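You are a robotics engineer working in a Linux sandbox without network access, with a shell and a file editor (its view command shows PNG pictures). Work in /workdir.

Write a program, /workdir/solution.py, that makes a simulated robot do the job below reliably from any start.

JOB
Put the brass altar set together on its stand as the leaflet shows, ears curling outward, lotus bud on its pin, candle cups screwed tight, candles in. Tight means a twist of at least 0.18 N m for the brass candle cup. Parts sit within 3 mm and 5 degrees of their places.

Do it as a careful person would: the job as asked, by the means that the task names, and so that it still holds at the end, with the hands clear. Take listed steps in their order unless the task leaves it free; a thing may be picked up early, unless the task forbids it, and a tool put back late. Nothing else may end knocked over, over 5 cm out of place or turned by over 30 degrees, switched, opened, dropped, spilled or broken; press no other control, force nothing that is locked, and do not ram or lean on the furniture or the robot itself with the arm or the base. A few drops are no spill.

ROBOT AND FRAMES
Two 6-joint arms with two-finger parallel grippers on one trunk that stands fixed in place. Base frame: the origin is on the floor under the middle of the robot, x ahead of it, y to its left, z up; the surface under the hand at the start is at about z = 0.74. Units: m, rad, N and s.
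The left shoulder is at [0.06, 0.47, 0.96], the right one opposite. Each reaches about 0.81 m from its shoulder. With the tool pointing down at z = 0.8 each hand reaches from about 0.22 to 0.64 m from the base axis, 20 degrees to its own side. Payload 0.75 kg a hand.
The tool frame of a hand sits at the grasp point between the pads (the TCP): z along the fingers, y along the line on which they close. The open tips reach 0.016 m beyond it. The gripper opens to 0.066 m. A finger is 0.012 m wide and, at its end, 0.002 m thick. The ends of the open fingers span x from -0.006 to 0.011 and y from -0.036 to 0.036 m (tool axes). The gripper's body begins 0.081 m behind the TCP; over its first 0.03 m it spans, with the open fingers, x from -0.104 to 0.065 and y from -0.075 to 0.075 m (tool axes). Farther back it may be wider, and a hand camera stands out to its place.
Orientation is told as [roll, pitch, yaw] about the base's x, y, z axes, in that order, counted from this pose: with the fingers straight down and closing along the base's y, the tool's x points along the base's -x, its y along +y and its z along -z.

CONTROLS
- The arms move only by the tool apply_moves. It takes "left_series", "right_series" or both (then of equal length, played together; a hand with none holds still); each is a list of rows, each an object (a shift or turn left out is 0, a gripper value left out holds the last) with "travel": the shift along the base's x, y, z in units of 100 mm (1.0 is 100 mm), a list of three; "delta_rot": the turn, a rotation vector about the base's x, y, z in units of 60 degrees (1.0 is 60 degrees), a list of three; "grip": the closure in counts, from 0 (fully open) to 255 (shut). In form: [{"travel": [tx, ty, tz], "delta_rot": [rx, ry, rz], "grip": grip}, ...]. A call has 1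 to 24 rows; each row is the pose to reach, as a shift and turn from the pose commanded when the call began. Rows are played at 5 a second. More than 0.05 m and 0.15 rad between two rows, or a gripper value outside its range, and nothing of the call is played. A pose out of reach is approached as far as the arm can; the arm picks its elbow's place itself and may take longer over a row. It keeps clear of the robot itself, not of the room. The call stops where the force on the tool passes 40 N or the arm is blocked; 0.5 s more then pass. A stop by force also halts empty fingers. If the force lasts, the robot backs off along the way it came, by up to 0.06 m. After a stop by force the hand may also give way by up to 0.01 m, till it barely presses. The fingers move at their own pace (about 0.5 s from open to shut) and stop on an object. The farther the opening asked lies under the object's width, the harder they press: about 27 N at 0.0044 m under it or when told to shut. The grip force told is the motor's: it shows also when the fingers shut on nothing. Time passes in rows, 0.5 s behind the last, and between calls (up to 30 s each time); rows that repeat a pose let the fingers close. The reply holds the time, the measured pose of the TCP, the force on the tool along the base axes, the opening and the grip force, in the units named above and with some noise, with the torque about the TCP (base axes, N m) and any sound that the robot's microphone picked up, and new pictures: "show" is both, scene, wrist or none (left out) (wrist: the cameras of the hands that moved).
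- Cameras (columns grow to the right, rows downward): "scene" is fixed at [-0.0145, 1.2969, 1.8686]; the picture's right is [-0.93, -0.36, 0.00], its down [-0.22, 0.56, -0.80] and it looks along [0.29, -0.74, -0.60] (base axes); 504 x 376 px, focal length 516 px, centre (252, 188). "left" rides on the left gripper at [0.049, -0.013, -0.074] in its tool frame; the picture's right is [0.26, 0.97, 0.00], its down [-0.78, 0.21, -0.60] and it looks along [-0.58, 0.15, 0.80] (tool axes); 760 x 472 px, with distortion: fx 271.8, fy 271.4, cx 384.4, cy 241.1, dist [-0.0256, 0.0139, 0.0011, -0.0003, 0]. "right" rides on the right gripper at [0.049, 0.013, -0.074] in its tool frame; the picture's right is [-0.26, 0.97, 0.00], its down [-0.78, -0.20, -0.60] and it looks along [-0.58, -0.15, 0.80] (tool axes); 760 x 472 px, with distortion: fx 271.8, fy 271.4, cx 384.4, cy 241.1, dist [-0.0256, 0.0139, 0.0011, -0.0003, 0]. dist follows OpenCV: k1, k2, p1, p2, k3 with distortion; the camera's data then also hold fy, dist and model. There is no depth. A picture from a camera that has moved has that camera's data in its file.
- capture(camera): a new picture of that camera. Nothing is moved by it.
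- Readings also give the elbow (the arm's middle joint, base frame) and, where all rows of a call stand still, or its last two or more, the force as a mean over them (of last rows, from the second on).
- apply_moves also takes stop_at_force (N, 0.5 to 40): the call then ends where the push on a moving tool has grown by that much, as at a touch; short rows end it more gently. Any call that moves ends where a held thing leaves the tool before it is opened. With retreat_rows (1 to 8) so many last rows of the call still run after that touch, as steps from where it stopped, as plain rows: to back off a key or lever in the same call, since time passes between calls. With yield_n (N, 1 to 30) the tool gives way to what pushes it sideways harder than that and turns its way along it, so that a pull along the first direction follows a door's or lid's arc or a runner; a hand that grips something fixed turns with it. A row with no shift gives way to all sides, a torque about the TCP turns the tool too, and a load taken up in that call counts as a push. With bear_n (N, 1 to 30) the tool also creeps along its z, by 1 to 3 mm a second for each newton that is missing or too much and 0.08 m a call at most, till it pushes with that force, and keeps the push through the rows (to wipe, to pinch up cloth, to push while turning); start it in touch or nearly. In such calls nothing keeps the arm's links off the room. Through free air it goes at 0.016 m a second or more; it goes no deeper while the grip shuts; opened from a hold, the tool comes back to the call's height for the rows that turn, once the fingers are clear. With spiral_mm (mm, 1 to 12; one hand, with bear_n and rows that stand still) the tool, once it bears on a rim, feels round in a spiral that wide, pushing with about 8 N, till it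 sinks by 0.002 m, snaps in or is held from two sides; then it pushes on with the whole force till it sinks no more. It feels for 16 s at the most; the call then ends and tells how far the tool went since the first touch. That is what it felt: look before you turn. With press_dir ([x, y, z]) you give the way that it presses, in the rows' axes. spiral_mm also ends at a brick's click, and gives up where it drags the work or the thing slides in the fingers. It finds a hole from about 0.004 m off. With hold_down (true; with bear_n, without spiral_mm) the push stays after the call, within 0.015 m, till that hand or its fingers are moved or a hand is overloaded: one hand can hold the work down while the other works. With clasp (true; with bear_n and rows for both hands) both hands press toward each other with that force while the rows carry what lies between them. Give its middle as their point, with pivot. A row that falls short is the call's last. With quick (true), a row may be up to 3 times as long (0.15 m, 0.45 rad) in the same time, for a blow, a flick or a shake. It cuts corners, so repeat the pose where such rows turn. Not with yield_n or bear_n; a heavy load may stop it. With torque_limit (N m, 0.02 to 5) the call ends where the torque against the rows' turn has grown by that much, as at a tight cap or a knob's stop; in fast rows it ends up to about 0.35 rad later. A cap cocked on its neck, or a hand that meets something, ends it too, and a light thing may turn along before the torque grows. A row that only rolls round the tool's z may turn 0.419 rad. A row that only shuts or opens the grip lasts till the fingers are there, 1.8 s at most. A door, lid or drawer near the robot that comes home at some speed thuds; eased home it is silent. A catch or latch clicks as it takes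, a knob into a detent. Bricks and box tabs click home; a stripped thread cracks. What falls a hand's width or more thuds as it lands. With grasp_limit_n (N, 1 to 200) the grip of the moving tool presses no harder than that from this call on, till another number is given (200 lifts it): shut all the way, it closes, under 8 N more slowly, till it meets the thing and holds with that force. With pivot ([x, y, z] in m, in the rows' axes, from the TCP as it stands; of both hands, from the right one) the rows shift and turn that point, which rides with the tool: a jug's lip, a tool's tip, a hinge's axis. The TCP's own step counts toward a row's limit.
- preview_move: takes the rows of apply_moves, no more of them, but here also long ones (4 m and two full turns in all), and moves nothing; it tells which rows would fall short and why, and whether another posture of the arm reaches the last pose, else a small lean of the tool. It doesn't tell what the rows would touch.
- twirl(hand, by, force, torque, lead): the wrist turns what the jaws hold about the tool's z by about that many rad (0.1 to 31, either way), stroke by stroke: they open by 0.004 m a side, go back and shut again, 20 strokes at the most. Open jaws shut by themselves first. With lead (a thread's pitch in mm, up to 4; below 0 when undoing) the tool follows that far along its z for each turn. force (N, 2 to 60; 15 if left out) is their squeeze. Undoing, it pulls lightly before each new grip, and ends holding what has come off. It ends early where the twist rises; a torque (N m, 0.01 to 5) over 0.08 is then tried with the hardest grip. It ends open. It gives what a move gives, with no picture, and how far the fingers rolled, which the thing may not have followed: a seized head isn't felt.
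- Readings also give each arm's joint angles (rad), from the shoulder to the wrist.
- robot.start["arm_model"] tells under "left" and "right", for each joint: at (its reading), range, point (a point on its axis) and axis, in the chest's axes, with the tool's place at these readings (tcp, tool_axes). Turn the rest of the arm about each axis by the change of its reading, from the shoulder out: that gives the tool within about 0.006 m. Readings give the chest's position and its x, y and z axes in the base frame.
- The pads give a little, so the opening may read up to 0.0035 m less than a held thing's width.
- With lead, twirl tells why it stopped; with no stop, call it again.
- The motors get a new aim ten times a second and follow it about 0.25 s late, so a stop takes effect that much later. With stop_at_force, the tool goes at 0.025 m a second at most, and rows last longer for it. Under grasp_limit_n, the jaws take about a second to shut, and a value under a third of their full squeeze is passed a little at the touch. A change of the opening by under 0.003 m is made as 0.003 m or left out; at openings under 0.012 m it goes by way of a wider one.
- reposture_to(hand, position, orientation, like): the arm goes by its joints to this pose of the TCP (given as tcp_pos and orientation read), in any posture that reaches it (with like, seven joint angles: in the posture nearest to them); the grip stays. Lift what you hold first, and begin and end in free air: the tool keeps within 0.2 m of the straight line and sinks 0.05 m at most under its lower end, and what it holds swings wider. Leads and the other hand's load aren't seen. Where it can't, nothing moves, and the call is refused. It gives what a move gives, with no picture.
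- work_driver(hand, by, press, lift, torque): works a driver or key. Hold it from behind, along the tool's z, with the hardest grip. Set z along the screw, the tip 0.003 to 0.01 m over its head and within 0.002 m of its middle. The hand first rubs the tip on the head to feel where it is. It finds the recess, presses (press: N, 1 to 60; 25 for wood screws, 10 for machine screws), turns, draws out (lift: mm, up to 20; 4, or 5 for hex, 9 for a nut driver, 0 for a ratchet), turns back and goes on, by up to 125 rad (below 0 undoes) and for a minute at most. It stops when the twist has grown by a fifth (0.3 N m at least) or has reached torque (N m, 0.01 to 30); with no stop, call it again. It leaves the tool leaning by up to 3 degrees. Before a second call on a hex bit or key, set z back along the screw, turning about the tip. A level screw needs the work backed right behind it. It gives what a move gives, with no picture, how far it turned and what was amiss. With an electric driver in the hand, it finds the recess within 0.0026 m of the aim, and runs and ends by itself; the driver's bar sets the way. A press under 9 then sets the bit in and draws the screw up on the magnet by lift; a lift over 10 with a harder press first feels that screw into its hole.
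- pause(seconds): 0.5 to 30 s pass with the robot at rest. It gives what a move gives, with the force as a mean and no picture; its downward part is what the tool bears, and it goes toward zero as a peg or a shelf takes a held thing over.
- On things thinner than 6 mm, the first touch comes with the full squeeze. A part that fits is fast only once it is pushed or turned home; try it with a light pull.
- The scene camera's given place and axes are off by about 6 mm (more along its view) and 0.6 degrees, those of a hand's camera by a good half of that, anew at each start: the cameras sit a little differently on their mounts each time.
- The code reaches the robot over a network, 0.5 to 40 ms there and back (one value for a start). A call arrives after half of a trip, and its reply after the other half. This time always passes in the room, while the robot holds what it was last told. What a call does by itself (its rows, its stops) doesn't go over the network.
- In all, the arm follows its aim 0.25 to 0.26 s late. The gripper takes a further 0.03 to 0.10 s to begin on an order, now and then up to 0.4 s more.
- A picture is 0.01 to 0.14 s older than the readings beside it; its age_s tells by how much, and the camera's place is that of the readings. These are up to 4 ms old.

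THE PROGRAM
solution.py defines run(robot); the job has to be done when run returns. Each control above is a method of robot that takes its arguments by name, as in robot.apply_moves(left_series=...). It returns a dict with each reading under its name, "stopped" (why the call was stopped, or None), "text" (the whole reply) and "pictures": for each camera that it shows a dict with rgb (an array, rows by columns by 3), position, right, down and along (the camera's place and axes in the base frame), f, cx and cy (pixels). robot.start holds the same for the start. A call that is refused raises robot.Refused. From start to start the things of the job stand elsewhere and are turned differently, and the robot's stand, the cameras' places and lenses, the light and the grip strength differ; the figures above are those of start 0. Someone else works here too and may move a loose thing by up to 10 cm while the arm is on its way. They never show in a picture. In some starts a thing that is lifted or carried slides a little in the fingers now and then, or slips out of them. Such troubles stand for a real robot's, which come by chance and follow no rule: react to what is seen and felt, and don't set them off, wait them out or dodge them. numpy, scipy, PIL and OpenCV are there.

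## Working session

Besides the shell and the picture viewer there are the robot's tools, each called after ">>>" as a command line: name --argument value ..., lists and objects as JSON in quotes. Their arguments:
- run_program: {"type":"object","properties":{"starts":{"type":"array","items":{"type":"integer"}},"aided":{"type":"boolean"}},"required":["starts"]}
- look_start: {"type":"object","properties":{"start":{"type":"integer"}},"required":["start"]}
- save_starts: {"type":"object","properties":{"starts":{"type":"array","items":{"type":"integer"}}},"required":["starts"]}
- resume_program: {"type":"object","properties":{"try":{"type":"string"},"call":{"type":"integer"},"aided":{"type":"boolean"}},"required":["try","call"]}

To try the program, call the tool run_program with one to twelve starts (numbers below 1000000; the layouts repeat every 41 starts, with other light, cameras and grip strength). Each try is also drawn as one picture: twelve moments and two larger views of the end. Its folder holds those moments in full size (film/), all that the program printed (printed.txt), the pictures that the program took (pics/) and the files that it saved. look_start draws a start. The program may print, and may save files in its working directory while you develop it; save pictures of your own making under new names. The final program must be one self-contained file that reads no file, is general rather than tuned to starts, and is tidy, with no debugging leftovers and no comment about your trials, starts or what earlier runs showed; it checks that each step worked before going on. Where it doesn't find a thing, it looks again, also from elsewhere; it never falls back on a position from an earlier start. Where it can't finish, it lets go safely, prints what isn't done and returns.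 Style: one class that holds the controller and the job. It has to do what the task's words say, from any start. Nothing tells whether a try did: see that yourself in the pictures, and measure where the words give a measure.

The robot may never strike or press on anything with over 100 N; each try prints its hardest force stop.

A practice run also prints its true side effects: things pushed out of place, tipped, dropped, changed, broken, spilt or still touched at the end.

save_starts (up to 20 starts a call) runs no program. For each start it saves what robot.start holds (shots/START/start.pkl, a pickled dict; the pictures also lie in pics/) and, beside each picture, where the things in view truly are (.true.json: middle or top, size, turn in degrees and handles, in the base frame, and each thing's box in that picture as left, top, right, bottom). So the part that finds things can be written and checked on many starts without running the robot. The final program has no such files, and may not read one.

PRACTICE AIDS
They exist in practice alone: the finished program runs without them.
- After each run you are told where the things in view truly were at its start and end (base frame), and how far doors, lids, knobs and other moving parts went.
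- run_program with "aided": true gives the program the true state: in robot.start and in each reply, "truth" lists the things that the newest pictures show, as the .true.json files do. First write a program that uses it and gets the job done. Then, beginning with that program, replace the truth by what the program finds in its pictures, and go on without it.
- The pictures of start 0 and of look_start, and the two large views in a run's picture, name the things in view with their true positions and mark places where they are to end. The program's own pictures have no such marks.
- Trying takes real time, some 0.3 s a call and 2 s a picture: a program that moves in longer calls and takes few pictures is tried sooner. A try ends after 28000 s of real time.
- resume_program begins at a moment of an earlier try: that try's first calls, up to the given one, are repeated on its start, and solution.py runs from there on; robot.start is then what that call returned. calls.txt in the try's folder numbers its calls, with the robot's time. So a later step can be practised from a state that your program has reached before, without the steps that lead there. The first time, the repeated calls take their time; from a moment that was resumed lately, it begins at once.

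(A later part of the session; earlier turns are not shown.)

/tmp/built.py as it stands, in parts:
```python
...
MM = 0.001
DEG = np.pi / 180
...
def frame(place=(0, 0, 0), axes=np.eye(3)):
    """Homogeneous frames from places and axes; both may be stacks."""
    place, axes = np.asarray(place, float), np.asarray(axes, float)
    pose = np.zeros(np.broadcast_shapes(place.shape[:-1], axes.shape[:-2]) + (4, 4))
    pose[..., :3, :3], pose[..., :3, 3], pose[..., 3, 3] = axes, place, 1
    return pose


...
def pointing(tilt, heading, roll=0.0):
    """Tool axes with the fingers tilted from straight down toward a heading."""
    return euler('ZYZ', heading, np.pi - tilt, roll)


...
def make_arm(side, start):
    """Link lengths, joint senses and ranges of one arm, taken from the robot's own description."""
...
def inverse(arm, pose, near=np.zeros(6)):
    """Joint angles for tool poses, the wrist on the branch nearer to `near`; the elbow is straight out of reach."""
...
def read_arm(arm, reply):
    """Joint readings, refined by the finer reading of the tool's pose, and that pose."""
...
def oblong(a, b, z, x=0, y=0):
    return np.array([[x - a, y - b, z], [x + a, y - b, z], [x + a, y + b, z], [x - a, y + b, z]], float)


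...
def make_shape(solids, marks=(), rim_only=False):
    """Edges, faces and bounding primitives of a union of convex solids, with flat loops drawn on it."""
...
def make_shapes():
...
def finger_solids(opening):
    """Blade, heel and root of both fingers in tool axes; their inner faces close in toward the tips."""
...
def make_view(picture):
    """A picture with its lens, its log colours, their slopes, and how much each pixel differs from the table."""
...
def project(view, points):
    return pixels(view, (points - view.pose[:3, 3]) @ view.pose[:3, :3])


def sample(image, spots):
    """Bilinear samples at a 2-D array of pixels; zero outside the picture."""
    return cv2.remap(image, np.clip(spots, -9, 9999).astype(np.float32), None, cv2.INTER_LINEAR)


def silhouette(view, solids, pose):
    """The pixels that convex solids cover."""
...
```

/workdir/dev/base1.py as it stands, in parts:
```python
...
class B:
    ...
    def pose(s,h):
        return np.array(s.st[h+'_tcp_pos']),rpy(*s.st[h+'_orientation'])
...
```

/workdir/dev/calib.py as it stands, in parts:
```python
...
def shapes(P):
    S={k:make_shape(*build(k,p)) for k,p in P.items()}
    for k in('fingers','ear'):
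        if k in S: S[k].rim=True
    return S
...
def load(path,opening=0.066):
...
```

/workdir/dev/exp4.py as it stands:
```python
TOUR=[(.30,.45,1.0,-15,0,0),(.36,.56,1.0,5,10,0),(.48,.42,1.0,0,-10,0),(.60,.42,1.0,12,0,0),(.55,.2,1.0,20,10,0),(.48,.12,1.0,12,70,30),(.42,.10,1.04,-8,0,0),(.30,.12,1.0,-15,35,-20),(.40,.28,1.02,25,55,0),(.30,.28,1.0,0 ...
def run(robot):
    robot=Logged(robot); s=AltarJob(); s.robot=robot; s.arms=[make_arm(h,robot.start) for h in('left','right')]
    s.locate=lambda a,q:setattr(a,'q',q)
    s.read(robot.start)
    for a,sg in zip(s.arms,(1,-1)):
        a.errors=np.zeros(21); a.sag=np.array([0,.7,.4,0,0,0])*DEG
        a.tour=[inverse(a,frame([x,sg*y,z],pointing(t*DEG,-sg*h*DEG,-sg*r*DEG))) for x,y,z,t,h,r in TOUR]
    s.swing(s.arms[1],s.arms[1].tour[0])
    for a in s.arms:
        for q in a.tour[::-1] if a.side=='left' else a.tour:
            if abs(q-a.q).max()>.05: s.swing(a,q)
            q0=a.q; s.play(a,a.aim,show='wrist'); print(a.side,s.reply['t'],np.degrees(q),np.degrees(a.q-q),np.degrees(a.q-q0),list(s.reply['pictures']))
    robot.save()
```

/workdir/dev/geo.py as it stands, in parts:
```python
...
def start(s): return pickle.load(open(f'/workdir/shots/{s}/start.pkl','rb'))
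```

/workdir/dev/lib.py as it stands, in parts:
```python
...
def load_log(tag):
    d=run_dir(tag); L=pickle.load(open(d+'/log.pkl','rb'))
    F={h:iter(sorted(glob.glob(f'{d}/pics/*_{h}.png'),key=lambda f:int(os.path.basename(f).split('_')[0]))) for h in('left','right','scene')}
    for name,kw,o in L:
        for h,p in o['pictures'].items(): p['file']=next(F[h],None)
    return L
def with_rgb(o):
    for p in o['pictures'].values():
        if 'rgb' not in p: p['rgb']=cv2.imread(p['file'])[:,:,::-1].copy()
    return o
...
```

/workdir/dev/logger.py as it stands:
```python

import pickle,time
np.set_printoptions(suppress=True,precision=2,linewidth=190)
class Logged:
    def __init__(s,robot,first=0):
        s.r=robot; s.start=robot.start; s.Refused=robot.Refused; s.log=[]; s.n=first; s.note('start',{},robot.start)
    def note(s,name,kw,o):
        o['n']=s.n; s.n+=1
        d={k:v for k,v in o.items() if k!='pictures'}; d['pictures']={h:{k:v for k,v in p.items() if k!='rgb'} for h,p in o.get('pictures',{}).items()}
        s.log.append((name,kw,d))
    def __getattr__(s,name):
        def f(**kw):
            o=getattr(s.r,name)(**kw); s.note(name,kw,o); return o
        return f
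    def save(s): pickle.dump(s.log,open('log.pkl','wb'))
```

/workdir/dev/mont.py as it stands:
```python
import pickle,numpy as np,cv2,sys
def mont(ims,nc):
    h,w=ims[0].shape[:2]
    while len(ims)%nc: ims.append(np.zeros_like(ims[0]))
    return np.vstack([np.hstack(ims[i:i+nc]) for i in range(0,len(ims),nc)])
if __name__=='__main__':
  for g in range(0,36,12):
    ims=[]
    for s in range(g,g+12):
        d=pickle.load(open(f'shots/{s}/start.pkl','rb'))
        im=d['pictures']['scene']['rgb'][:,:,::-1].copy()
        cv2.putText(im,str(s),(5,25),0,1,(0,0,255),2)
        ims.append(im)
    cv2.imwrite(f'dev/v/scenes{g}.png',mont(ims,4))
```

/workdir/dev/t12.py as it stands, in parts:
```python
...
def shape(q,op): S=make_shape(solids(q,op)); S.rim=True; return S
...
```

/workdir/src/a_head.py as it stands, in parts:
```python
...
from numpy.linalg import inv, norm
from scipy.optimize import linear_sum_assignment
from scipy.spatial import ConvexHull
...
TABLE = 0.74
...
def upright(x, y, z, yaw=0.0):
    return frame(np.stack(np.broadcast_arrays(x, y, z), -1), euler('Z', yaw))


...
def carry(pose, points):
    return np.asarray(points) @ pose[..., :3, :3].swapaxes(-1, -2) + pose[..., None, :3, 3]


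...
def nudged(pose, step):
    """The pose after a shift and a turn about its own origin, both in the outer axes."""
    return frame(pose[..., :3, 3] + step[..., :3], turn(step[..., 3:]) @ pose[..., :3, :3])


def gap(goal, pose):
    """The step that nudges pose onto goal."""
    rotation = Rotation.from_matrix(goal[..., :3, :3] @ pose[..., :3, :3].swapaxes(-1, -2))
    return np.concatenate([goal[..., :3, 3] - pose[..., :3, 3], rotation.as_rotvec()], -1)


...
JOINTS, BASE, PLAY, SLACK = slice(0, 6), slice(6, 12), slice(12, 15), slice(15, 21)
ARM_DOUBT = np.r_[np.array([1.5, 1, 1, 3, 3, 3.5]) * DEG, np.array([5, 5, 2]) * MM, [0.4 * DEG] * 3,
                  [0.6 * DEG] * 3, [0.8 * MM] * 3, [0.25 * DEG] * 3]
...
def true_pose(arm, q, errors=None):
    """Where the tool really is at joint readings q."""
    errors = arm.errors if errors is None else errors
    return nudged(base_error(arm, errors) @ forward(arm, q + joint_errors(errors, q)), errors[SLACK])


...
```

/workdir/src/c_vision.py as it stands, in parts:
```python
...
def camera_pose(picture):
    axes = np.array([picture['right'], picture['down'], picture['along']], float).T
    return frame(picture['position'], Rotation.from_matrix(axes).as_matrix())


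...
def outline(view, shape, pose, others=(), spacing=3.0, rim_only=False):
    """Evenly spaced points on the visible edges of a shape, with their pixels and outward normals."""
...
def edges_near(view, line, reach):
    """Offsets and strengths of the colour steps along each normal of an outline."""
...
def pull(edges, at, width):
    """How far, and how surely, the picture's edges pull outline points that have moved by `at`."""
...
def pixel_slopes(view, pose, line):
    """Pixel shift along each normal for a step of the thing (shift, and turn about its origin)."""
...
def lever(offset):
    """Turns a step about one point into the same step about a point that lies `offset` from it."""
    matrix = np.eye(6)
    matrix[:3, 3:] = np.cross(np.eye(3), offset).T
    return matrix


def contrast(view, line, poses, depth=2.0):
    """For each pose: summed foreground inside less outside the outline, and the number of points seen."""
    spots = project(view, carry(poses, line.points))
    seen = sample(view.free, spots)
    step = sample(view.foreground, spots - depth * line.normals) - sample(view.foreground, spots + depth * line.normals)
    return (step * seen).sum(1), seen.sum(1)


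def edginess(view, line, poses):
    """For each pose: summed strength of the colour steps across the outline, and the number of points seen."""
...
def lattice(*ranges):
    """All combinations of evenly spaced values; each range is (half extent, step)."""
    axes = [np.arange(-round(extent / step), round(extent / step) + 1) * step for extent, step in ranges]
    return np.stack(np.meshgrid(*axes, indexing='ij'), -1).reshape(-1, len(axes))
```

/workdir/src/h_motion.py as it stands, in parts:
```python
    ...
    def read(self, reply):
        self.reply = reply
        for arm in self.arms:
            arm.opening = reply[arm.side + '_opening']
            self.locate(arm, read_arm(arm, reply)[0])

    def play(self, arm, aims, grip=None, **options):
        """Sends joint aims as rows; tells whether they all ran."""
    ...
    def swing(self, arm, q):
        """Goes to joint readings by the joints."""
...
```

View /workdir/dev/v/a.png

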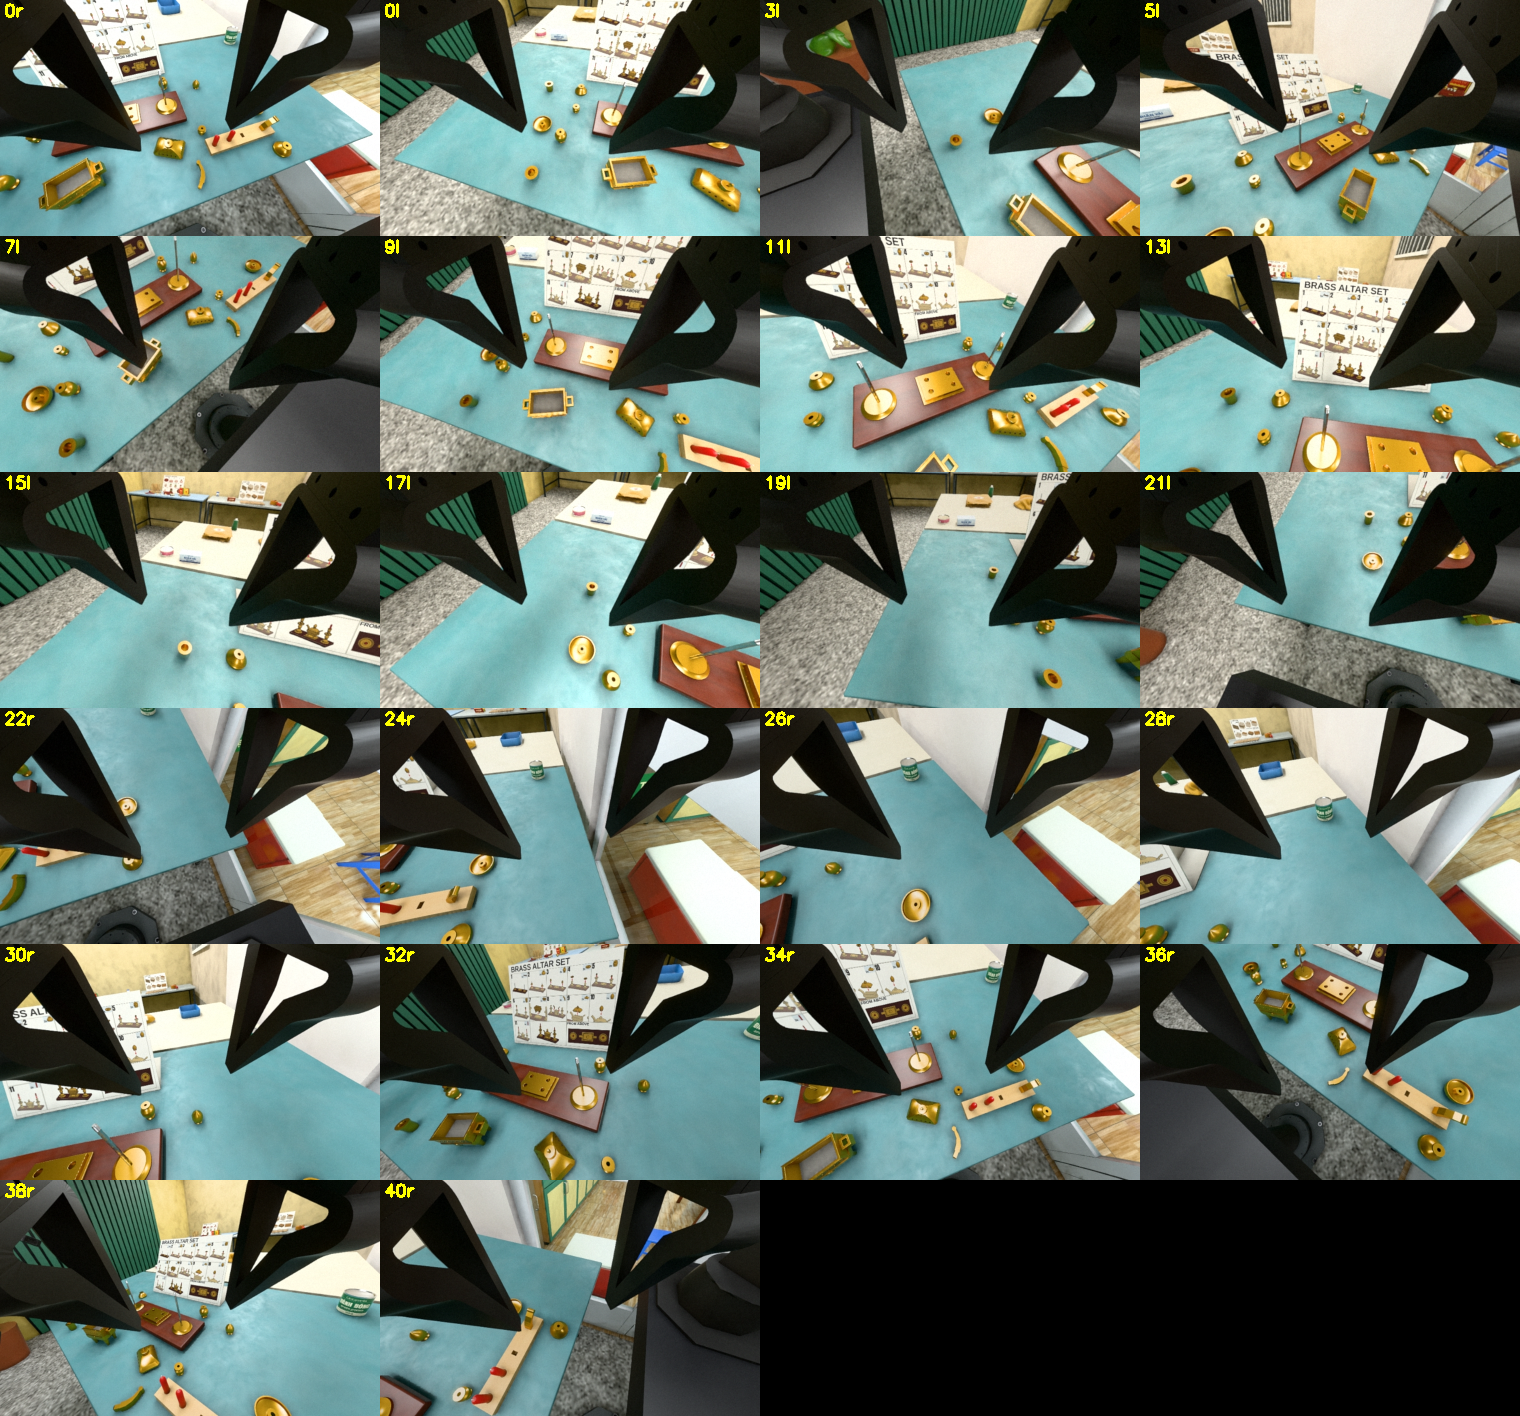

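```bash
cd /workdir/dev; mv ../src/h_motion.py /tmp/h_motion.py; cat > t16.py <<'E'
from lib import *
import json
pts=[]
for s in range(40):
    seen=[]
    for f in glob.glob(f'../shots/{s}/pics/*.true.json'):
        j=json.load(open(f)); j=j if isinstance(j,list) else j.get('things',j.get('truth'))
        for t in j:
            c=t.get('centre') or t.get('middle')
            if t['name'].startswith(('brass','red')) and 'polish' not in t['name'] and c not in seen: seen.append(c)
    pts+=seen
pts=np.array(pts)[:,:2]; print(len(pts),np.percentile(pts,[0,1,50,99,100],axis=0))
rng=np.random.default_rng(0)
G=np.vstack([pts+rng.normal(size=pts.shape)*.035 for _ in range(2)]); G=np.vstack([G,rng.uniform([.22,-.65],[.75,.6],(400,2))]); G=np.c_[G,np.full(len(G),.76)]
ST=np.c_[rng.uniform([.40,-.2],[.62,.2],(200,2)),np.full(200,.77)]
st=pickle.load(open('../shots/0/start.pkl','rb')); A=[]
for h,sg in(('left',1),('right',-1)):
    arm=make_arm(h,st); arm.errors=np.zeros(21); v=make_view(st['pictures'][h]); tool=read_arm(arm,st)[1]; M=inv(tool)@v.pose
    v.free=cv2.erode(1-silhouette(v,[x*MM for x in finger_solids(.066)],tool).astype('f4'),np.ones((35,35)),borderValue=0); A.append((arm,v,M,sg,v.pose.copy()))
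def qual(v,P):
    d=P-v.pose[:3,3]; r=norm(d,axis=1); return sample(v.free,project(v,P)[None])[0]*np.clip(.3/r,0,1.2)**2*np.clip((-d[:,2]/r-.35)/.25,0,1)
C=[];Q=[];SS=[]
for _ in range(9000):
    c=(rng.integers(24,59)/100,rng.integers(8,58)/100,rng.choice([1.0,1.0,1.04]),rng.integers(-5,7)*5,rng.integers(-3,10)*10,rng.integers(-3,4)*10); x,y,z,t,h,r=c; q=0; s=0; ok=True
    for arm,v,M,sg,_ in A:
        T=frame([x,sg*y,z],pointing(t*DEG,-sg*h*DEG,-sg*r*DEG)); j=inverse(arm,T)
        if j[2]<40*DEG or not 25*DEG<j[4]<110*DEG or abs(j[3])>.7 or abs(j[5])>1.6: ok=False;break
        v.pose=T@M; q=q+qual(v,G); s+=qual(v,ST).mean()/2
    if ok: C.append(c);Q.append(q);SS.append(s)
Q=np.array(Q);SS=np.array(SS); base=0
for arm,v,M,sg,p in A: v.pose=p; base=base+qual(v,G)
f=lambda tot:-(1/(.5+tot)).mean(-1)
sel=list(range(7))
for it in range(5):
    for k in range(len(sel)):
        tot=base+sum(Q[i] for n,i in enumerate(sel) if n!=k); sel[k]=(f(tot+Q)+.012*np.minimum(SS/.25,1)).argmax()
tot=base+Q[sel].sum(0); print(f(tot),np.percentile(tot[:2*len(pts)],[0,1,5,50]),np.percentile(tot[2*len(pts):],[0,1,5,50]))
for i in sorted(sel,key=lambda i:C[i][1]): print(tuple(float(x) for x in C[i]),SS[i].round(2))
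E
python3 t16.py;  mv /tmp/h_motion.py ../src/
```

```text
638 [[ 0.21 -0.62]
 [ 0.23 -0.52]
 [ 0.39 -0.09]
 [ 0.69  0.45]
 [ 0.72  0.56]]
-0.2739065725999223 [0.55 1.18 1.75 3.92] [0.35 0.53 0.76 2.98]
(0.37, 0.17, 1.0, -20.0, -20.0, -10.0) 0.25
(0.35, 0.21, 1.0, -25.0, 80.0, -10.0) 0.27
(0.33, 0.24, 1.0, -15.0, 30.0, 0.0) 0.26
(0.48, 0.25, 1.0, -25.0, 90.0, -30.0) 0.25
(0.48, 0.27, 1.0, -20.0, 70.0, 10.0) 0.24
(0.39, 0.28, 1.0, -25.0, 40.0, -10.0) 0.33
(0.44, 0.4, 1.0, -15.0, 60.0, -30.0) 0.27
```

```bash
cd /workdir; python3 - <<'E'
s=open('dev/exp4.py').read()
s="TOUR=[(.37,.17,1,-20,-20,-10),(.33,.24,1,-15,30,0),(.39,.28,1,-25,40,-10),(.35,.21,1,-25,80,-10),(.48,.27,1,-20,70,10),(.48,.25,1,-25,90,-30),(.44,.4,1,-15,60,-30),(.40,.28,1.02,25,55,0)]\n"+s.split('\n',1)[1]
s=s[:s.index("    s.swing(s.arms[1],s.arms[1].tour[0])")]+'''    park=np.radians([0,-15,100,0,75,0])
    s.swing(s.arms[1],park)
    for a in s.arms:
        for q in a.tour: s.swing(a,q); s.play(a,a.aim,show='wrist')
        s.swing(a,park)
    robot.save()
'''
open('dev/exp4.py','w').write(s)
E
(cat src/a_head.py; echo; echo "class AltarJob:"; cat src/h_motion.py dev/logger.py dev/exp4.py) > solution.py
```

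```text
(no output)
```

>>> run_program --starts '[0,1,2,4,8,10,22,36]' --aided true

```text
start 0: the program ran to its end; ended at 35 s after 35 calls; force stops 0; side effects: none; picture: runs/012_start0/film.png
truly, at the start (base frame, m): brass bell piece middle [0.353, 0.228, 0.755], turned -74.0 degrees; brass vase piece middle [0.646, -0.092, 0.763], turned -54.0 degrees; brass drip pan middle [0.6, 0.219, 0.747], turned 90.0 degrees; brass neck piece middle [0.459, 0.185, 0.752], turned -142.0 degrees; red altar candle middle [0.401, -0.297, 0.775], turned -97.0 degrees; brass censer ear middle [0.498, -0.296, 0.748], turned -154.0 degrees; brass bell piece middle [0.587, -0.522, 0.755], turned 46.0 degrees; brass vase piece middle [0.348, 0.143, 0.763], turned 39.0 degrees; brass drip pan middle [0.556, -0.422, 0.747], turned 161.0 degrees; brass neck piece middle [0.628, -0.273, 0.752], turned 147.0 degrees; red altar candle middle [0.396, -0.341, 0.775], turned -97.0 degrees; brass censer ear middle [0.382, -0.46, 0.774], turned -97.0 degrees; brass censer pot middle [0.374, 0.052, 0.777], turned -167.0 degrees; brass censer lid middle [0.359, -0.05, 0.765], turned -147.0 degrees; brass lotus bud middle [0.402, -0.176, 0.758], turned 36.0 degrees; brass candle cup middle [0.401, 0.386, 0.757], turned 57.0 degrees
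truly, at the end (base frame, m): brass bell piece middle [0.353, 0.228, 0.755], turned -74.0 degrees; brass vase piece middle [0.646, -0.092, 0.763], turned -54.0 degrees; brass drip pan middle [0.6, 0.219, 0.747], turned 90.0 degrees; brass neck piece middle [0.459, 0.185, 0.752], turned -142.0 degrees; brass censer ear middle [0.498, -0.296, 0.748], turned -154.0 degrees; brass bell piece middle [0.587, -0.522, 0.755], turned 46.0 degrees; brass vase piece middle [0.348, 0.143, 0.763], turned 39.0 degrees; brass drip pan middle [0.556, -0.422, 0.747], turned 161.0 degrees; brass neck piece middle [0.628, -0.273, 0.752], turned 147.0 degrees; red altar candle middle [0.396, -0.341, 0.775], turned -97.0 degrees; brass censer ear middle [0.382, -0.46, 0.774], turned -97.0 degrees; brass censer pot middle [0.374, 0.052, 0.777], turned -167.0 degrees; brass censer lid middle [0.359, -0.05, 0.765], turned -147.0 degrees; brass lotus bud middle [0.402, -0.176, 0.758], turned 36.0 degrees; brass candle cup middle [0.401, 0.386, 0.757], turned 57.0 degrees; brass candle cup middle [0.512, 0.231, 0.757], turned 174.0 degrees

start 1: the program ran to its end; ended at 36 s after 35 calls; force stops 0; side effects: none; picture: runs/012_start1/film.png
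truly, at the start (base frame, m): brass bell piece middle [0.553, 0.244, 0.755], turned -31.0 degrees; brass vase piece middle [0.395, -0.309, 0.763], turned -50.0 degrees; brass drip pan middle [0.462, 0.276, 0.747], turned 14.0 degrees; brass neck piece middle [0.588, -0.033, 0.752], turned -19.0 degrees; red altar candle middle [0.245, -0.249, 0.775], turned -84.0 degrees; brass censer ear middle [0.283, -0.175, 0.748], turned -76.0 degrees; brass bell piece middle [0.575, -0.406, 0.755], turned 80.0 degrees; brass vase piece middle [0.4, 0.201, 0.763], turned -72.0 degrees; brass drip pan middle [0.492, -0.437, 0.747], turned 70.0 degrees; brass neck piece middle [0.35, -0.133, 0.752], turned 5.0 degrees; red altar candle middle [0.249, -0.293, 0.775], turned -84.0 degrees; brass censer ear middle [0.262, -0.412, 0.774], turned -84.0 degrees; brass censer pot middle [0.295, 0.257, 0.777], turned -76.0 degrees; brass censer lid middle [0.342, -0.045, 0.765], turned 0.0 degrees; brass lotus bud middle [0.592, -0.153, 0.758], turned 1.0 degrees; brass candle cup middle [0.316, 0.063, 0.757], turned -166.0 degrees
truly, at the end (base frame, m): brass bell piece middle [0.553, 0.244, 0.755], turned -31.0 degrees; brass vase piece middle [0.395, -0.309, 0.763], turned -50.0 degrees; brass drip pan middle [0.462, 0.276, 0.747], turned 14.0 degrees; brass neck piece middle [0.588, -0.033, 0.752], turned -19.0 degrees; red altar candle middle [0.245, -0.249, 0.775], turned -84.0 degrees; brass censer ear middle [0.283, -0.175, 0.748], turned -76.0 degrees; brass bell piece middle [0.575, -0.406, 0.755], turned 80.0 degrees; brass vase piece middle [0.4, 0.201, 0.763], turned -72.0 degrees; brass drip pan middle [0.492, -0.437, 0.747], turned 70.0 degrees; brass neck piece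 middle [0.35, -0.133, 0.752], turned 5.0 degrees; red altar candle middle [0.249, -0.293, 0.775], turned -84.0 degrees; brass censer ear middle [0.262, -0.412, 0.774], turned -84.0 degrees; brass censer pot middle [0.295, 0.257, 0.777], turned -76.0 degrees; brass censer lid middle [0.342, -0.045, 0.765], turned 0.0 degrees; brass lotus bud middle [0.592, -0.153, 0.758], turned 1.0 degrees; brass candle cup middle [0.316, 0.063, 0.757], turned -166.0 degrees

start 2: the program ran to its end; ended at 35 s after 35 calls; force stops 0; side effects: none; picture: runs/012_start2/film.png
truly, at the start (base frame, m): brass bell piece middle [0.235, 0.299, 0.755], turned 42.0 degrees; brass vase piece middle [0.544, -0.308, 0.763], turned 171.0 degrees; brass drip pan middle [0.546, 0.276, 0.747], turned -118.0 degrees; brass neck piece middle [0.361, 0.344, 0.752], turned -56.0 degrees; red altar candle middle [0.251, -0.248, 0.775], turned -95.0 degrees; brass censer ear middle [0.478, -0.248, 0.748], turned 104.0 degrees; brass bell piece middle [0.62, -0.383, 0.755], turned -94.0 degrees; brass vase piece middle [0.447, 0.368, 0.763], turned -84.0 degrees; brass drip pan middle [0.386, -0.435, 0.747], turned 130.0 degrees; brass neck piece middle [0.526, -0.188, 0.752], turned -178.0 degrees; red altar candle middle [0.247, -0.292, 0.775], turned -95.0 degrees; brass censer ear middle [0.236, -0.411, 0.774], turned -95.0 degrees; brass censer pot middle [0.274, 0.175, 0.777], turned 135.0 degrees; brass censer lid middle [0.311, 0.021, 0.765], turned 103.0 degrees; brass lotus bud middle [0.324, -0.175, 0.758], turned -79.0 degrees; brass candle cup middle [0.316, 0.414, 0.757], turned 41.0 degrees
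truly, at the end (base frame, m): brass bell piece middle [0.235, 0.299, 0.755], turned 42.0 degrees; brass vase piece middle [0.544, -0.308, 0.763], turned 171.0 degrees; brass drip pan middle [0.546, 0.276, 0.747], turned -118.0 degrees; brass neck piece middle [0.361, 0.344, 0.752], turned -56.0 degrees; red altar candle middle [0.251, -0.248, 0.775], turned -95.0 degrees; brass censer ear middle [0.478, -0.248, 0.748], turned 104.0 degrees; brass bell piece middle [0.62, -0.383, 0.755], turned -94.0 degrees; brass vase piece middle [0.447, 0.368, 0.763], turned -84.0 degrees; brass drip pan middle [0.386, -0.435, 0.747], turned 130.0 degrees; brass neck piece middle [0.526, -0.188, 0.752], turned -178.0 degrees; brass censer ear middle [0.236, -0.411, 0.774], turned -95.0 degrees; brass censer pot middle [0.274, 0.175, 0.777], turned 135.0 degrees; brass censer lid middle [0.311, 0.021, 0.765], turned 103.0 degrees; brass lotus bud middle [0.324, -0.175, 0.758], turned -79.0 degrees; brass candle cup middle [0.316, 0.414, 0.757], turned 41.0 degrees; brass candle cup middle [0.369, 0.245, 0.757], turned 91.0 degrees

start 4: the program ran to its end; ended at 37 s after 35 calls; force stops 0; side effects: none; picture: runs/012_start4/film.png
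truly, at the start (base frame, m): brass bell piece middle [0.584, 0.396, 0.755], turned 36.0 degrees; brass vase piece middle [0.683, -0.231, 0.763], turned 120.0 degrees; brass drip pan middle [0.69, 0.439, 0.747], turned 176.0 degrees; brass neck piece middle [0.512, 0.348, 0.752], turned 43.0 degrees; red altar candle middle [0.394, -0.122, 0.775], turned -70.0 degrees; brass censer ear middle [0.38, -0.023, 0.748], turned -112.0 degrees; brass bell piece middle [0.447, -0.39, 0.755], turned -70.0 degrees; brass vase piece middle [0.651, 0.332, 0.763], turned 96.0 degrees; brass drip pan middle [0.664, -0.352, 0.747], turned 48.0 degrees; brass neck piece middle [0.593, -0.136, 0.752], turned -30.0 degrees; red altar candle middle [0.409, -0.163, 0.775], turned -70.0 degrees; brass censer pot middle [0.429, 0.328, 0.777], turned -109.0 degrees; brass censer lid middle [0.371, 0.086, 0.765], turned 71.0 degrees; brass lotus bud middle [0.455, 0.004, 0.758], turned -31.0 degrees; brass candle cup middle [0.332, 0.348, 0.757], turned 152.0 degrees; brass candle cup middle [0.448, 0.165, 0.757], turned -51.0 degrees
truly, at the end (base frame, m): brass bell piece middle [0.584, 0.396, 0.755], turned 36.0 degrees; brass vase piece middle [0.683, -0.231, 0.763], turned 120.0 degrees; brass drip pan middle [0.69, 0.439, 0.747], turned 176.0 degrees; brass neck piece middle [0.512, 0.348, 0.752], turned 43.0 degrees; red altar candle middle [0.394, -0.122, 0.775], turned -70.0 degrees; brass censer ear middle [0.38, -0.023, 0.748], turned -112.0 degrees; brass bell piece middle [0.447, -0.39, 0.755], turned -70.0 degrees; brass vase piece middle [0.651, 0.332, 0.763], turned 96.0 degrees; brass drip pan middle [0.664, -0.352, 0.747], turned 48.0 degrees; brass neck piece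 middle [0.593, -0.136, 0.752], turned -30.0 degrees; red altar candle middle [0.409, -0.163, 0.775], turned -70.0 degrees; brass censer ear middle [0.451, -0.275, 0.774], turned -70.0 degrees; brass censer pot middle [0.429, 0.328, 0.777], turned -109.0 degrees; brass censer lid middle [0.371, 0.086, 0.765], turned 71.0 degrees; brass lotus bud middle [0.455, 0.004, 0.758], turned -31.0 degrees; brass candle cup middle [0.332, 0.348, 0.757], turned 152.0 degrees

start 8: the program ran to its end; ended at 36 s after 35 calls; force stops 0; side effects: none; picture: runs/012_start8/film.png
truly, at the start (base frame, m): brass bell piece middle [0.692, 0.314, 0.755], turned 93.0 degrees; brass vase piece middle [0.695, -0.089, 0.763], turned -61.0 degrees; brass drip pan middle [0.511, 0.397, 0.747], turned 90.0 degrees; brass neck piece middle [0.597, 0.31, 0.752], turned -87.0 degrees; red altar candle middle [0.415, -0.168, 0.775], turned -90.0 degrees; brass censer ear middle [0.359, -0.103, 0.748], turned 46.0 degrees; brass bell piece middle [0.347, -0.343, 0.755], turned 29.0 degrees; brass vase piece middle [0.479, 0.327, 0.763], turned 23.0 degrees; brass drip pan middle [0.494, -0.352, 0.747], turned -24.0 degrees; brass neck piece middle [0.47, -0.154, 0.752], turned 17.0 degrees; red altar candle middle [0.415, -0.212, 0.775], turned -90.0 degrees; brass censer ear middle [0.415, -0.331, 0.774], turned -90.0 degrees; brass censer pot middle [0.415, 0.153, 0.777], turned 110.0 degrees; brass censer lid middle [0.448, -0.052, 0.765], turned 62.0 degrees; brass lotus bud middle [0.659, -0.206, 0.758], turned -72.0 degrees; brass candle cup middle [0.671, 0.432, 0.757], turned 164.0 degrees
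truly, at the end (base frame, m): brass bell piece middle [0.692, 0.314, 0.755], turned 93.0 degrees; brass vase piece middle [0.695, -0.089, 0.763], turned -61.0 degrees; brass drip pan middle [0.511, 0.397, 0.747], turned 90.0 degrees; brass neck piece middle [0.597, 0.31, 0.752], turned -87.0 degrees; red altar candle middle [0.415, -0.168, 0.775], turned -90.0 degrees; brass censer ear middle [0.359, -0.103, 0.748], turned 46.0 degrees; brass bell piece middle [0.347, -0.343, 0.755], turned 29.0 degrees; brass vase piece middle [0.479, 0.327, 0.763], turned 23.0 degrees; brass drip pan middle [0.494, -0.352, 0.747], turned -24.0 degrees; brass neck piece middle [0.47, -0.154, 0.752], turned 17.0 degrees; red altar candle middle [0.415, -0.212, 0.775], turned -90.0 degrees; brass censer ear middle [0.415, -0.331, 0.774], turned -90.0 degrees; brass censer pot middle [0.415, 0.153, 0.777], turned 110.0 degrees; brass censer lid middle [0.448, -0.052, 0.765], turned 62.0 degrees; brass lotus bud middle [0.659, -0.206, 0.758], turned -72.0 degrees; brass candle cup middle [0.671, 0.432, 0.757], turned 164.0 degrees

start 10: the program ran to its end; ended at 36 s after 35 calls; force stops 0; side effects: none; picture: runs/012_start10/film.png
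truly, at the start (base frame, m): brass bell piece middle [0.341, 0.001, 0.755], turned 173.0 degrees; brass vase piece middle [0.556, -0.301, 0.763], turned -124.0 degrees; brass drip pan middle [0.576, 0.274, 0.747], turned -13.0 degrees; brass neck piece middle [0.574, 0.353, 0.752], turned -62.0 degrees; red altar candle middle [0.409, -0.268, 0.775], turned -90.0 degrees; brass censer ear middle [0.313, -0.269, 0.748], turned 95.0 degrees; brass bell piece middle [0.716, -0.402, 0.755], turned 63.0 degrees; brass vase piece middle [0.363, 0.214, 0.763], turned -42.0 degrees; brass drip pan middle [0.551, -0.5, 0.747], turned -177.0 degrees; brass neck piece middle [0.404, -0.111, 0.752], turned 147.0 degrees; red altar candle middle [0.409, -0.312, 0.775], turned -90.0 degrees; brass censer ear middle [0.408, -0.432, 0.774], turned -90.0 degrees; brass censer pot middle [0.464, 0.165, 0.777], turned 86.0 degrees; brass censer lid middle [0.44, -0.04, 0.765], turned 165.0 degrees; brass lotus bud middle [0.684, -0.173, 0.758], turned 76.0 degrees; brass candle cup middle [0.586, 0.428, 0.757], turned 66.0 degrees
truly, at the end (base frame, m): brass bell piece middle [0.341, 0.001, 0.755], turned 173.0 degrees; brass vase piece middle [0.556, -0.301, 0.763], turned -124.0 degrees; brass drip pan middle [0.576, 0.274, 0.747], turned -13.0 degrees; brass neck piece middle [0.574, 0.353, 0.752], turned -62.0 degrees; red altar candle middle [0.409, -0.268, 0.775], turned -90.0 degrees; brass censer ear middle [0.313, -0.269, 0.748], turned 95.0 degrees; brass bell piece middle [0.716, -0.402, 0.755], turned 63.0 degrees; brass vase piece middle [0.363, 0.214, 0.763], turned -42.0 degrees; brass drip pan middle [0.551, -0.5, 0.747], turned -177.0 degrees; brass neck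 piece middle [0.404, -0.111, 0.752], turned 147.0 degrees; red altar candle middle [0.409, -0.312, 0.775], turned -90.0 degrees; brass censer ear middle [0.408, -0.432, 0.774], turned -90.0 degrees; brass censer pot middle [0.464, 0.165, 0.777], turned 86.0 degrees; brass censer lid middle [0.44, -0.04, 0.765], turned 165.0 degrees; brass lotus bud middle [0.684, -0.173, 0.758], turned 76.0 degrees; brass candle cup middle [0.586, 0.428, 0.757], turned 66.0 degrees

start 22: the program ran to its end; ended at 36 s after 35 calls; force stops 0; side effects: none; picture: runs/012_start22/film.png
truly, at the start (base frame, m): brass bell piece middle [0.577, 0.215, 0.755], turned 90.0 degrees; brass vase piece middle [0.694, -0.085, 0.763], turned -30.0 degrees; brass drip pan middle [0.666, 0.292, 0.747], turned -38.0 degrees; brass neck piece middle [0.382, 0.261, 0.752], turned 77.0 degrees; red altar candle middle [0.4, -0.247, 0.775], turned -93.0 degrees; brass censer ear middle [0.334, -0.177, 0.748], turned 152.0 degrees; brass bell piece middle [0.7, -0.346, 0.755], turned -151.0 degrees; brass vase piece middle [0.459, 0.295, 0.763], turned 142.0 degrees; brass drip pan middle [0.478, -0.449, 0.747], turned -110.0 degrees; brass neck piece middle [0.683, -0.18, 0.752], turned -22.0 degrees; red altar candle middle [0.397, -0.291, 0.775], turned -93.0 degrees; brass censer ear middle [0.391, -0.41, 0.774], turned -93.0 degrees; brass censer pot middle [0.429, 0.099, 0.777], turned -77.0 degrees; brass censer lid middle [0.463, -0.093, 0.765], turned -93.0 degrees; brass lotus bud middle [0.347, 0.075, 0.758], turned -147.0 degrees; brass candle cup middle [0.396, 0.203, 0.757], turned -110.0 degrees
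truly, at the end (base frame, m): brass bell piece middle [0.577, 0.215, 0.755], turned 90.0 degrees; brass vase piece middle [0.694, -0.085, 0.763], turned -30.0 degrees; brass drip pan middle [0.666, 0.292, 0.747], turned -38.0 degrees; red altar candle middle [0.4, -0.247, 0.775], turned -93.0 degrees; brass censer ear middle [0.334, -0.177, 0.748], turned 152.0 degrees; brass bell piece middle [0.7, -0.346, 0.755], turned -151.0 degrees; brass vase piece middle [0.459, 0.295, 0.763], turned 142.0 degrees; brass drip pan middle [0.478, -0.449, 0.747], turned -110.0 degrees; brass neck piece middle [0.683, -0.18, 0.752], turned -22.0 degrees; red altar candle middle [0.397, -0.291, 0.775], turned -93.0 degrees; brass censer ear middle [0.391, -0.41, 0.774], turned -93.0 degrees; brass censer pot middle [0.429, 0.099, 0.777], turned -77.0 degrees; brass censer lid middle [0.463, -0.093, 0.765], turned -93.0 degrees; brass lotus bud middle [0.347, 0.075, 0.758], turned -147.0 degrees; brass candle cup middle [0.396, 0.203, 0.757], turned -110.0 degrees; brass candle cup middle [0.397, -0.008, 0.757], turned 146.0 degrees

start 36: the program ran to its end; ended at 37 s after 35 calls; force stops 0; side effects: none; picture: runs/012_start36/film.png
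truly, at the start (base frame, m): brass bell piece middle [0.42, 0.356, 0.755], turned -51.0 degrees; brass vase piece middle [0.613, -0.245, 0.763], turned -159.0 degrees; brass drip pan middle [0.692, 0.24, 0.747], turned 170.0 degrees; brass neck piece middle [0.36, 0.096, 0.752], turned -135.0 degrees; red altar candle middle [0.401, -0.203, 0.775], turned -82.0 degrees; brass censer ear middle [0.496, -0.255, 0.748], turned 100.0 degrees; brass bell piece middle [0.465, -0.108, 0.755], turned -75.0 degrees; brass vase piece middle [0.446, 0.127, 0.763], turned -111.0 degrees; brass drip pan middle [0.553, -0.355, 0.747], turned 111.0 degrees; brass neck piece middle [0.491, -0.186, 0.752], turned 42.0 degrees; red altar candle middle [0.408, -0.246, 0.775], turned -82.0 degrees; brass censer ear middle [0.425, -0.364, 0.774], turned -82.0 degrees; brass censer pot middle [0.545, 0.329, 0.777], turned 142.0 degrees; brass censer lid middle [0.471, -0.008, 0.765], turned -89.0 degrees; brass lotus bud middle [0.66, -0.185, 0.758], turned 103.0 degrees; brass candle cup middle [0.663, 0.311, 0.757], turned 162.0 degrees
truly, at the end (base frame, m): brass bell piece middle [0.42, 0.356, 0.755], turned -51.0 degrees; brass vase piece middle [0.613, -0.245, 0.763], turned -159.0 degrees; brass drip pan middle [0.692, 0.24, 0.747], turned 170.0 degrees; brass neck piece middle [0.36, 0.096, 0.752], turned -135.0 degrees; red altar candle middle [0.401, -0.203, 0.775], turned -82.0 degrees; brass censer ear middle [0.496, -0.255, 0.748], turned 100.0 degrees; brass vase piece middle [0.446, 0.127, 0.763], turned -111.0 degrees; brass drip pan middle [0.553, -0.355, 0.747], turned 111.0 degrees; brass neck piece middle [0.491, -0.186, 0.752], turned 42.0 degrees; red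 altar candle middle [0.408, -0.246, 0.775], turned -82.0 degrees; brass censer ear middle [0.425, -0.364, 0.774], turned -82.0 degrees; brass censer pot middle [0.545, 0.329, 0.777], turned 142.0 degrees; brass censer lid middle [0.471, -0.008, 0.765], turned -89.0 degrees; brass lotus bud middle [0.66, -0.185, 0.758], turned 103.0 degrees; brass candle cup middle [0.663, 0.311, 0.757], turned 162.0 degrees; brass candle cup middle [0.403, 0.219, 0.757], turned -52.0 degrees
```

```bash
cd /workdir; cat >> src/c_vision.py <<'E'


def seek(view, shape, pose, spread, others):
    """The step, within what the covariance `spread` allows, that brings an outline near the picture's edges."""
    random, stiffness = np.random.default_rng(0), inv(spread)
    step, cloud = np.zeros(6), spread
    size = shape.halves.max(0).min() * view.focal[0] / norm(carry(pose, shape.middle[None])[0] - view.pose[:3, 3])
    for _ in range(9):
        line = outline(view, shape, nudged(pose, step), others, spacing=4 + size / 8)
        if len(line.points) < 8:
            break
        slopes = pixel_slopes(view, nudged(pose, step), line)
        blur = np.sqrt(((slopes @ cloud) * slopes).sum(1).mean())
        if blur < 1.2:
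            break
        rim = outline(view, shape, nudged(pose, step), others, spacing=4 + size / 8, rim_only=True)
        steps = step + 1.3 * random.standard_normal((500, 6)) @ np.linalg.cholesky(cloud).T
        poses = nudged(pose, steps)
        score = edginess(view, line, poses)[0] / len(line.points) - 0.004 * ((steps @ stiffness) * steps).sum(1)
        if len(rim.points):
            score += contrast(view, rim, poses, np.clip(blur / 2, 2, 2 + size / 2))[0] / (len(rim.points) + 10)
        best = steps[np.argsort(-score)[:25]]
        step = best[:4].mean(0)
        cloud = (best - step).T @ (best - step) / len(best) + 0.03 * cloud
    return step


def fit(view, shape, pose, spread, others=()):
    """Aligns a shape with a picture: the step, the information gained, and the share of its edges that show."""
    stiffness, step = inv(spread), seek(view, shape, pose, spread, others)
    for width in (2.0, 1.2, 0.9):
        moved, before = nudged(pose, step), step
        line = outline(view, shape, moved, others, spacing=2.5)
        if len(line.points) < 12:
            return Record(step=np.zeros(6), information=np.zeros((6, 6)), support=0.0, count=0, surprise=0.0, share=0.0)
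        edges, slopes = edges_near(view, line, np.ceil(3 * width)), pixel_slopes(view, moved, line)
        for _ in range(3):
            offsets, weights = pull(edges, slopes @ (step - before), width)
            weighted = slopes.T * weights / (3 * width ** 2)
            step = step + np.linalg.solve(weighted @ slopes + stiffness, weighted @ offsets - stiffness @ step)
    return Record(step=step, information=weighted @ slopes, support=(weights * (abs(offsets) < 1)).mean(),
                  count=len(weights), surprise=np.sqrt(step @ stiffness @ step), share=line.share)
E
cat > src/e_estimate.py <<'E'


# ---------------------------------------------------------------- the job

def place_of(member):
    """The pose in the base frame of a member whose own pose is told in its parent's frame."""
    return member.local if member.parent is None else place_of(member.parent) @ member.local


def doubt(across, up=0.1, lean=0.1, yaw=0.1):
    """Standard deviations of a pose, from mm and degrees."""
    return np.array([across * MM, across * MM, up * MM, lean * DEG, lean * DEG, yaw * DEG])


class AltarJob:
    """Keeps a joint estimate of the arms' errors and the parts' poses, and assembles the set with it."""

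    def __init__(self, robot):
        self.robot, self.shapes, self.reply = robot, make_shapes(), robot.start
        self.members, self.things, self.spread = [], [], np.zeros((0, 0))
        self.arms = [self.enrol_arm(side) for side in ('left', 'right')]
        self.read(robot.start)

    # ------------------------------------------------------------ the estimate

    def enrol(self, doubts, **fields):
        first = len(self.spread)
        self.spread = block_diag(self.spread, np.diag(doubts ** 2))
        self.members.append(Record(slot=slice(first, len(self.spread)), **fields))
        return self.members[-1]

    def enrol_arm(self, side):
        start = self.robot.start
        arm = self.enrol(ARM_DOUBT, kind='arm', parent=None, errors=np.zeros(len(ARM_DOUBT)), held=None,
                         sag=np.array([0, 0.7, 0.4, 0, 0, 0]) * DEG, **vars(make_arm(side, start)))
        arm.q, pose = read_arm(arm, start)
        arm.camera = self.enrol(doubt(3, 3, 0.25, 0.25), kind='camera', parent=arm,
                                local=inv(pose) @ camera_pose(start['pictures'][side]))
        return arm

    def enrol_thing(self, kind, pose, doubts):
        self.things.append(self.enrol(doubts, kind=kind, shape=self.shapes[kind], parent=None, local=pose, done=False))
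        return self.things[-1]

    def restate(self, thing, pose, doubts, parent=None):
        """Forgets what was known of a thing's pose; the doubts are told in its parent's axes."""
        thing.parent, thing.local = parent, pose if parent is None else inv(place_of(parent)) @ pose
        self.spread[thing.slot], self.spread[:, thing.slot] = 0, 0
        self.spread[thing.slot, thing.slot] = np.diag(doubts ** 2)

    def locate(self, arm, q):
        """Takes new joint readings; the part of the arm's error that no model explains fades with the distance."""
        kept = np.exp(-norm(q - arm.q))
        slack = np.arange(len(self.spread))[arm.slot][SLACK]
        self.spread[slack] *= kept
        self.spread[:, slack] *= kept
        self.spread[slack, slack] += (1 - kept ** 2) * ARM_DOUBT[SLACK] ** 2
        arm.errors[SLACK] *= kept
        arm.q, arm.local = q, true_pose(arm, q)
        changed = np.array([true_pose(arm, q, errors) for errors in arm.errors + 1e-5 * np.eye(len(arm.errors))])
        arm.slopes = gap(changed, arm.local).T / 1e-5

    def motion(self, member, point):
        """The step of a member about a point, in base axes, for a unit step of each unknown."""
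        slopes = np.zeros((6, len(self.spread)))
        while member is not None:
            pose = place_of(member)
            own = member.slopes if member.kind == 'arm' else np.kron(np.eye(2), (pose @ inv(member.local))[:3, :3])
            slopes[:, member.slot], member = lever(point - pose[:3, 3]) @ own, member.parent
        return slopes

    def correct(self, link, spread, step, information):
        """Kalman update with a fitted step of the six combinations of unknowns in `link`."""
        gain = self.spread @ link.T
        change = gain @ np.linalg.solve(spread, step)
        self.spread -= gain @ np.linalg.solve(np.eye(6) + information @ spread, information) @ gain.T
        for member in self.members:
            if member.kind == 'arm':
                member.errors += change[member.slot]
                member.local = true_pose(member, member.q)
            else:
                member.local = nudged(member.local, change[member.slot])

    def take_view(self, arm):
        """The arm's newest picture, without the fingers' part of it."""
        view = make_view(self.reply['pictures'][arm.side])
        view.arm, view.q, view.opening = arm, arm.q, arm.opening
        self.mask_fingers(view)
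        return view

    def mask_fingers(self, view):
        view.pose = place_of(view.arm.camera)
        covered = silhouette(view, [solid * MM for solid in finger_solids(view.opening)], view.arm.local)
        view.free = cv2.erode(1 - covered, np.ones((7, 7)), borderValue=0).astype(np.float32)

    def scenery(self, without=()):
        return [(thing.shape, place_of(thing)) for thing in self.things if thing not in without]

    def observe(self, view, thing, least=0.35):
        """Fits one thing in a view and, if enough of its edges show, corrects the estimate."""
        camera, pose = view.arm.camera, place_of(thing)
        view.pose = place_of(camera)
        link = self.motion(thing, pose[:3, 3]) - self.motion(camera, pose[:3, 3])
        distance = norm(pose[:3, 3] - view.pose[:3, 3])
        error = np.repeat([0.1 * MM + distance / 1000, 0.2 * MM / thing.shape.radius], 3)
        spread = link @ self.spread @ link.T + np.diag(error ** 2)
        found = fit(view, thing.shape, pose, spread, self.scenery([thing]))
        found.taken = found.support > least and found.surprise < 6
        if found.taken:
            self.correct(link, spread, found.step, found.information)
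            view.pose = place_of(camera)
        return found

    def calibrate_camera(self, arm, views):
        """Finds the camera's place on the hand from the open fingers, which stand still in its pictures."""
        still = np.percentile([view.rgb for view in views], 80, axis=0)
        view = make_view(dict(self.robot.start['pictures'][arm.side], rgb=still))
        view.foreground = np.clip((110 - still[..., 1]) / 60, 0, 1).astype(np.float32)
        fingers = make_shape(finger_solids(views[0].opening)[:4], rim_only=True)
        self.observe(Record(arm=arm, **vars(view)), Record(slot=slice(0), kind='fingers', shape=fingers, parent=arm, local=frame()))
E
sed -i 's/^from scipy.optimize/from scipy.linalg import block_diag\nfrom scipy.optimize/' src/a_head.py
python3 - <<'E'
s=open('/workdir/src/e_estimate.py').read()
s=s.replace('''            pose = place_of(member)
            own = member.slopes if member.kind == 'arm' else np.kron(np.eye(2), (pose @ inv(member.local))[:3, :3])
''','''            pose = place_of(member)
            own = member.slopes if member.kind == 'arm' else np.kron(np.eye(2), (pose @ inv(member.local))[:3, :3])
''')
s=s.replace('''        self.observe(Record(arm=arm, **vars(view)), Record(slot=slice(0), kind='fingers', shape=fingers, parent=arm, local=frame()))
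''','''        view.arm = arm
        return self.observe(view, self.enrol(doubt(0.1), kind='fingers', shape=fingers, parent=arm, local=frame()))
''')
open('/workdir/src/e_estimate.py','w').write(s)
E
cat > src/f_find.py <<'E'

    # ------------------------------------------------------------ finding things

    def revisit(self, view):
        self.locate(view.arm, view.q)
        view.pose = place_of(view.arm.camera)

    def spot_stand(self, view):
        """The best pose for the stand's board in one view, by foreground on it and table round it, and its score."""
        x, y, yaw = lattice((0.24, 0.015), (0.36, 0.015), (90 * DEG, 9 * DEG)).T
        poses = upright(x + 0.52, y, TABLE, yaw + np.pi / 2)
        inside = np.c_[lattice((168, 42), (48, 48)), np.full(27, 24)] * MM
        around = np.linspace(oblong(208, 88, 12), np.roll(oblong(208, 88, 12), 1, 0), 8, endpoint=False) * MM
        signed = (view.foreground - 0.5) * view.free
        score = (sample(signed, project(view, carry(poses, inside))).mean(1)
                 - sample(signed, project(view, carry(poses, around.reshape(-1, 3)))).mean(1))
        return score.max(), poses[score.argmax()]
E
cat >> dev/lib.py <<'E'
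class Fake:
    def __init__(s,start): s.start=start
def survey_views(tag):
    L=load_log(tag); job=AltarJob(Fake(with_rgb(L[0][2]))); views=[]; truth={}
    for n,kw,o in L:
        job.read(with_rgb(o))
        for a in job.arms:
            if a.side in o['pictures']: views.append(job.take_view(a))
        for t in o.get('truth',[]): truth[tuple(t['centre'])]=t
    return job,views,list(truth.values())
TAGS=['012_start%d'%i for i in(0,1,2,4,8,10,22,36)]
E
sed -i "s/def run_dir(tag): .*/def run_dir(tag): return '\/workdir\/runs\/'+tag/" dev/lib.py
cat > dev/t17.py <<'E'
from lib import *
ims=[]
for tag in TAGS:
    job,views,truth=survey_views(tag); print(tag,len(truth))
    for a in job.arms:
        m=a.camera.local; t=time.time(); f=job.calibrate_camera(a,[v for v in views if v.arm is a]); print('  cam',gap(a.camera.local,m)*([1e3]*3+[57.3]*3),round(f.support,2),f.count,round(f.surprise,1),round(time.time()-t,2))
    t=time.time(); R=[]
    for v in views: job.revisit(v); job.mask_fingers(v); s,p=job.spot_stand(v); R.append('%.2f(%.2f %.2f %.0f)'%(s,*p[:2,3],np.degrees(np.arctan2(p[1,0],p[0,0]))))
    print(*R,time.time()-t)
E
cd dev; python3 t17.py
```

```text
012_start0 19
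  cam [-6.29  1.5   2.82  0.08  0.13 -0.24] 0.61 424 2.8 0.25
  cam [-0.19  1.41 -2.57 -0.05 -0.07  0.28] 0.54 443 1.8 0.24Traceback (most recent call last):
  File "/workdir/dev/t17.py", line 8, in <module>
    for v in views: job.revisit(v); job.mask_fingers(v); s,p=job.spot_stand(v); R.append('%.2f(%.2f %.2f %.0f)'%(s,*p[:2,3],np.degrees(np.arctan2(p[1,0],p[0,0]))))
                                                             ~~~~~~~~~~~~~~^^^
  File "/tmp/built.py", line 644, in spot_stand
    score = (sample(signed, project(view, carry(poses, inside))).mean(1)
             ~~~~~~^^^^^^^^^^^^^^^^^^^^^^^^^^^^^^^^^^^^^^^^^^^^^
  File "/tmp/built.py", line 322, in sample
    return cv2.remap(image, np.clip(spots, -9, 9999).astype(np.float32), None, cv2.INTER_LINEAR)
           ~~~~~~~~~^^^^^^^^^^^^^^^^^^^^^^^^^^^^^^^^^^^^^^^^^^^^^^^^^^^^^^^^^^^^^^^^^^^^^^^^^^^^
cv2.error: OpenCV(4.12.0) /io/opencv/modules/imgproc/src/imgwarp.cpp:1713: error: (-215:Assertion failed) dst.cols < SHRT_MAX && dst.rows < SHRT_MAX && src.cols < SHRT_MAX && src.rows < SHRT_MAX in function 'remap'
```

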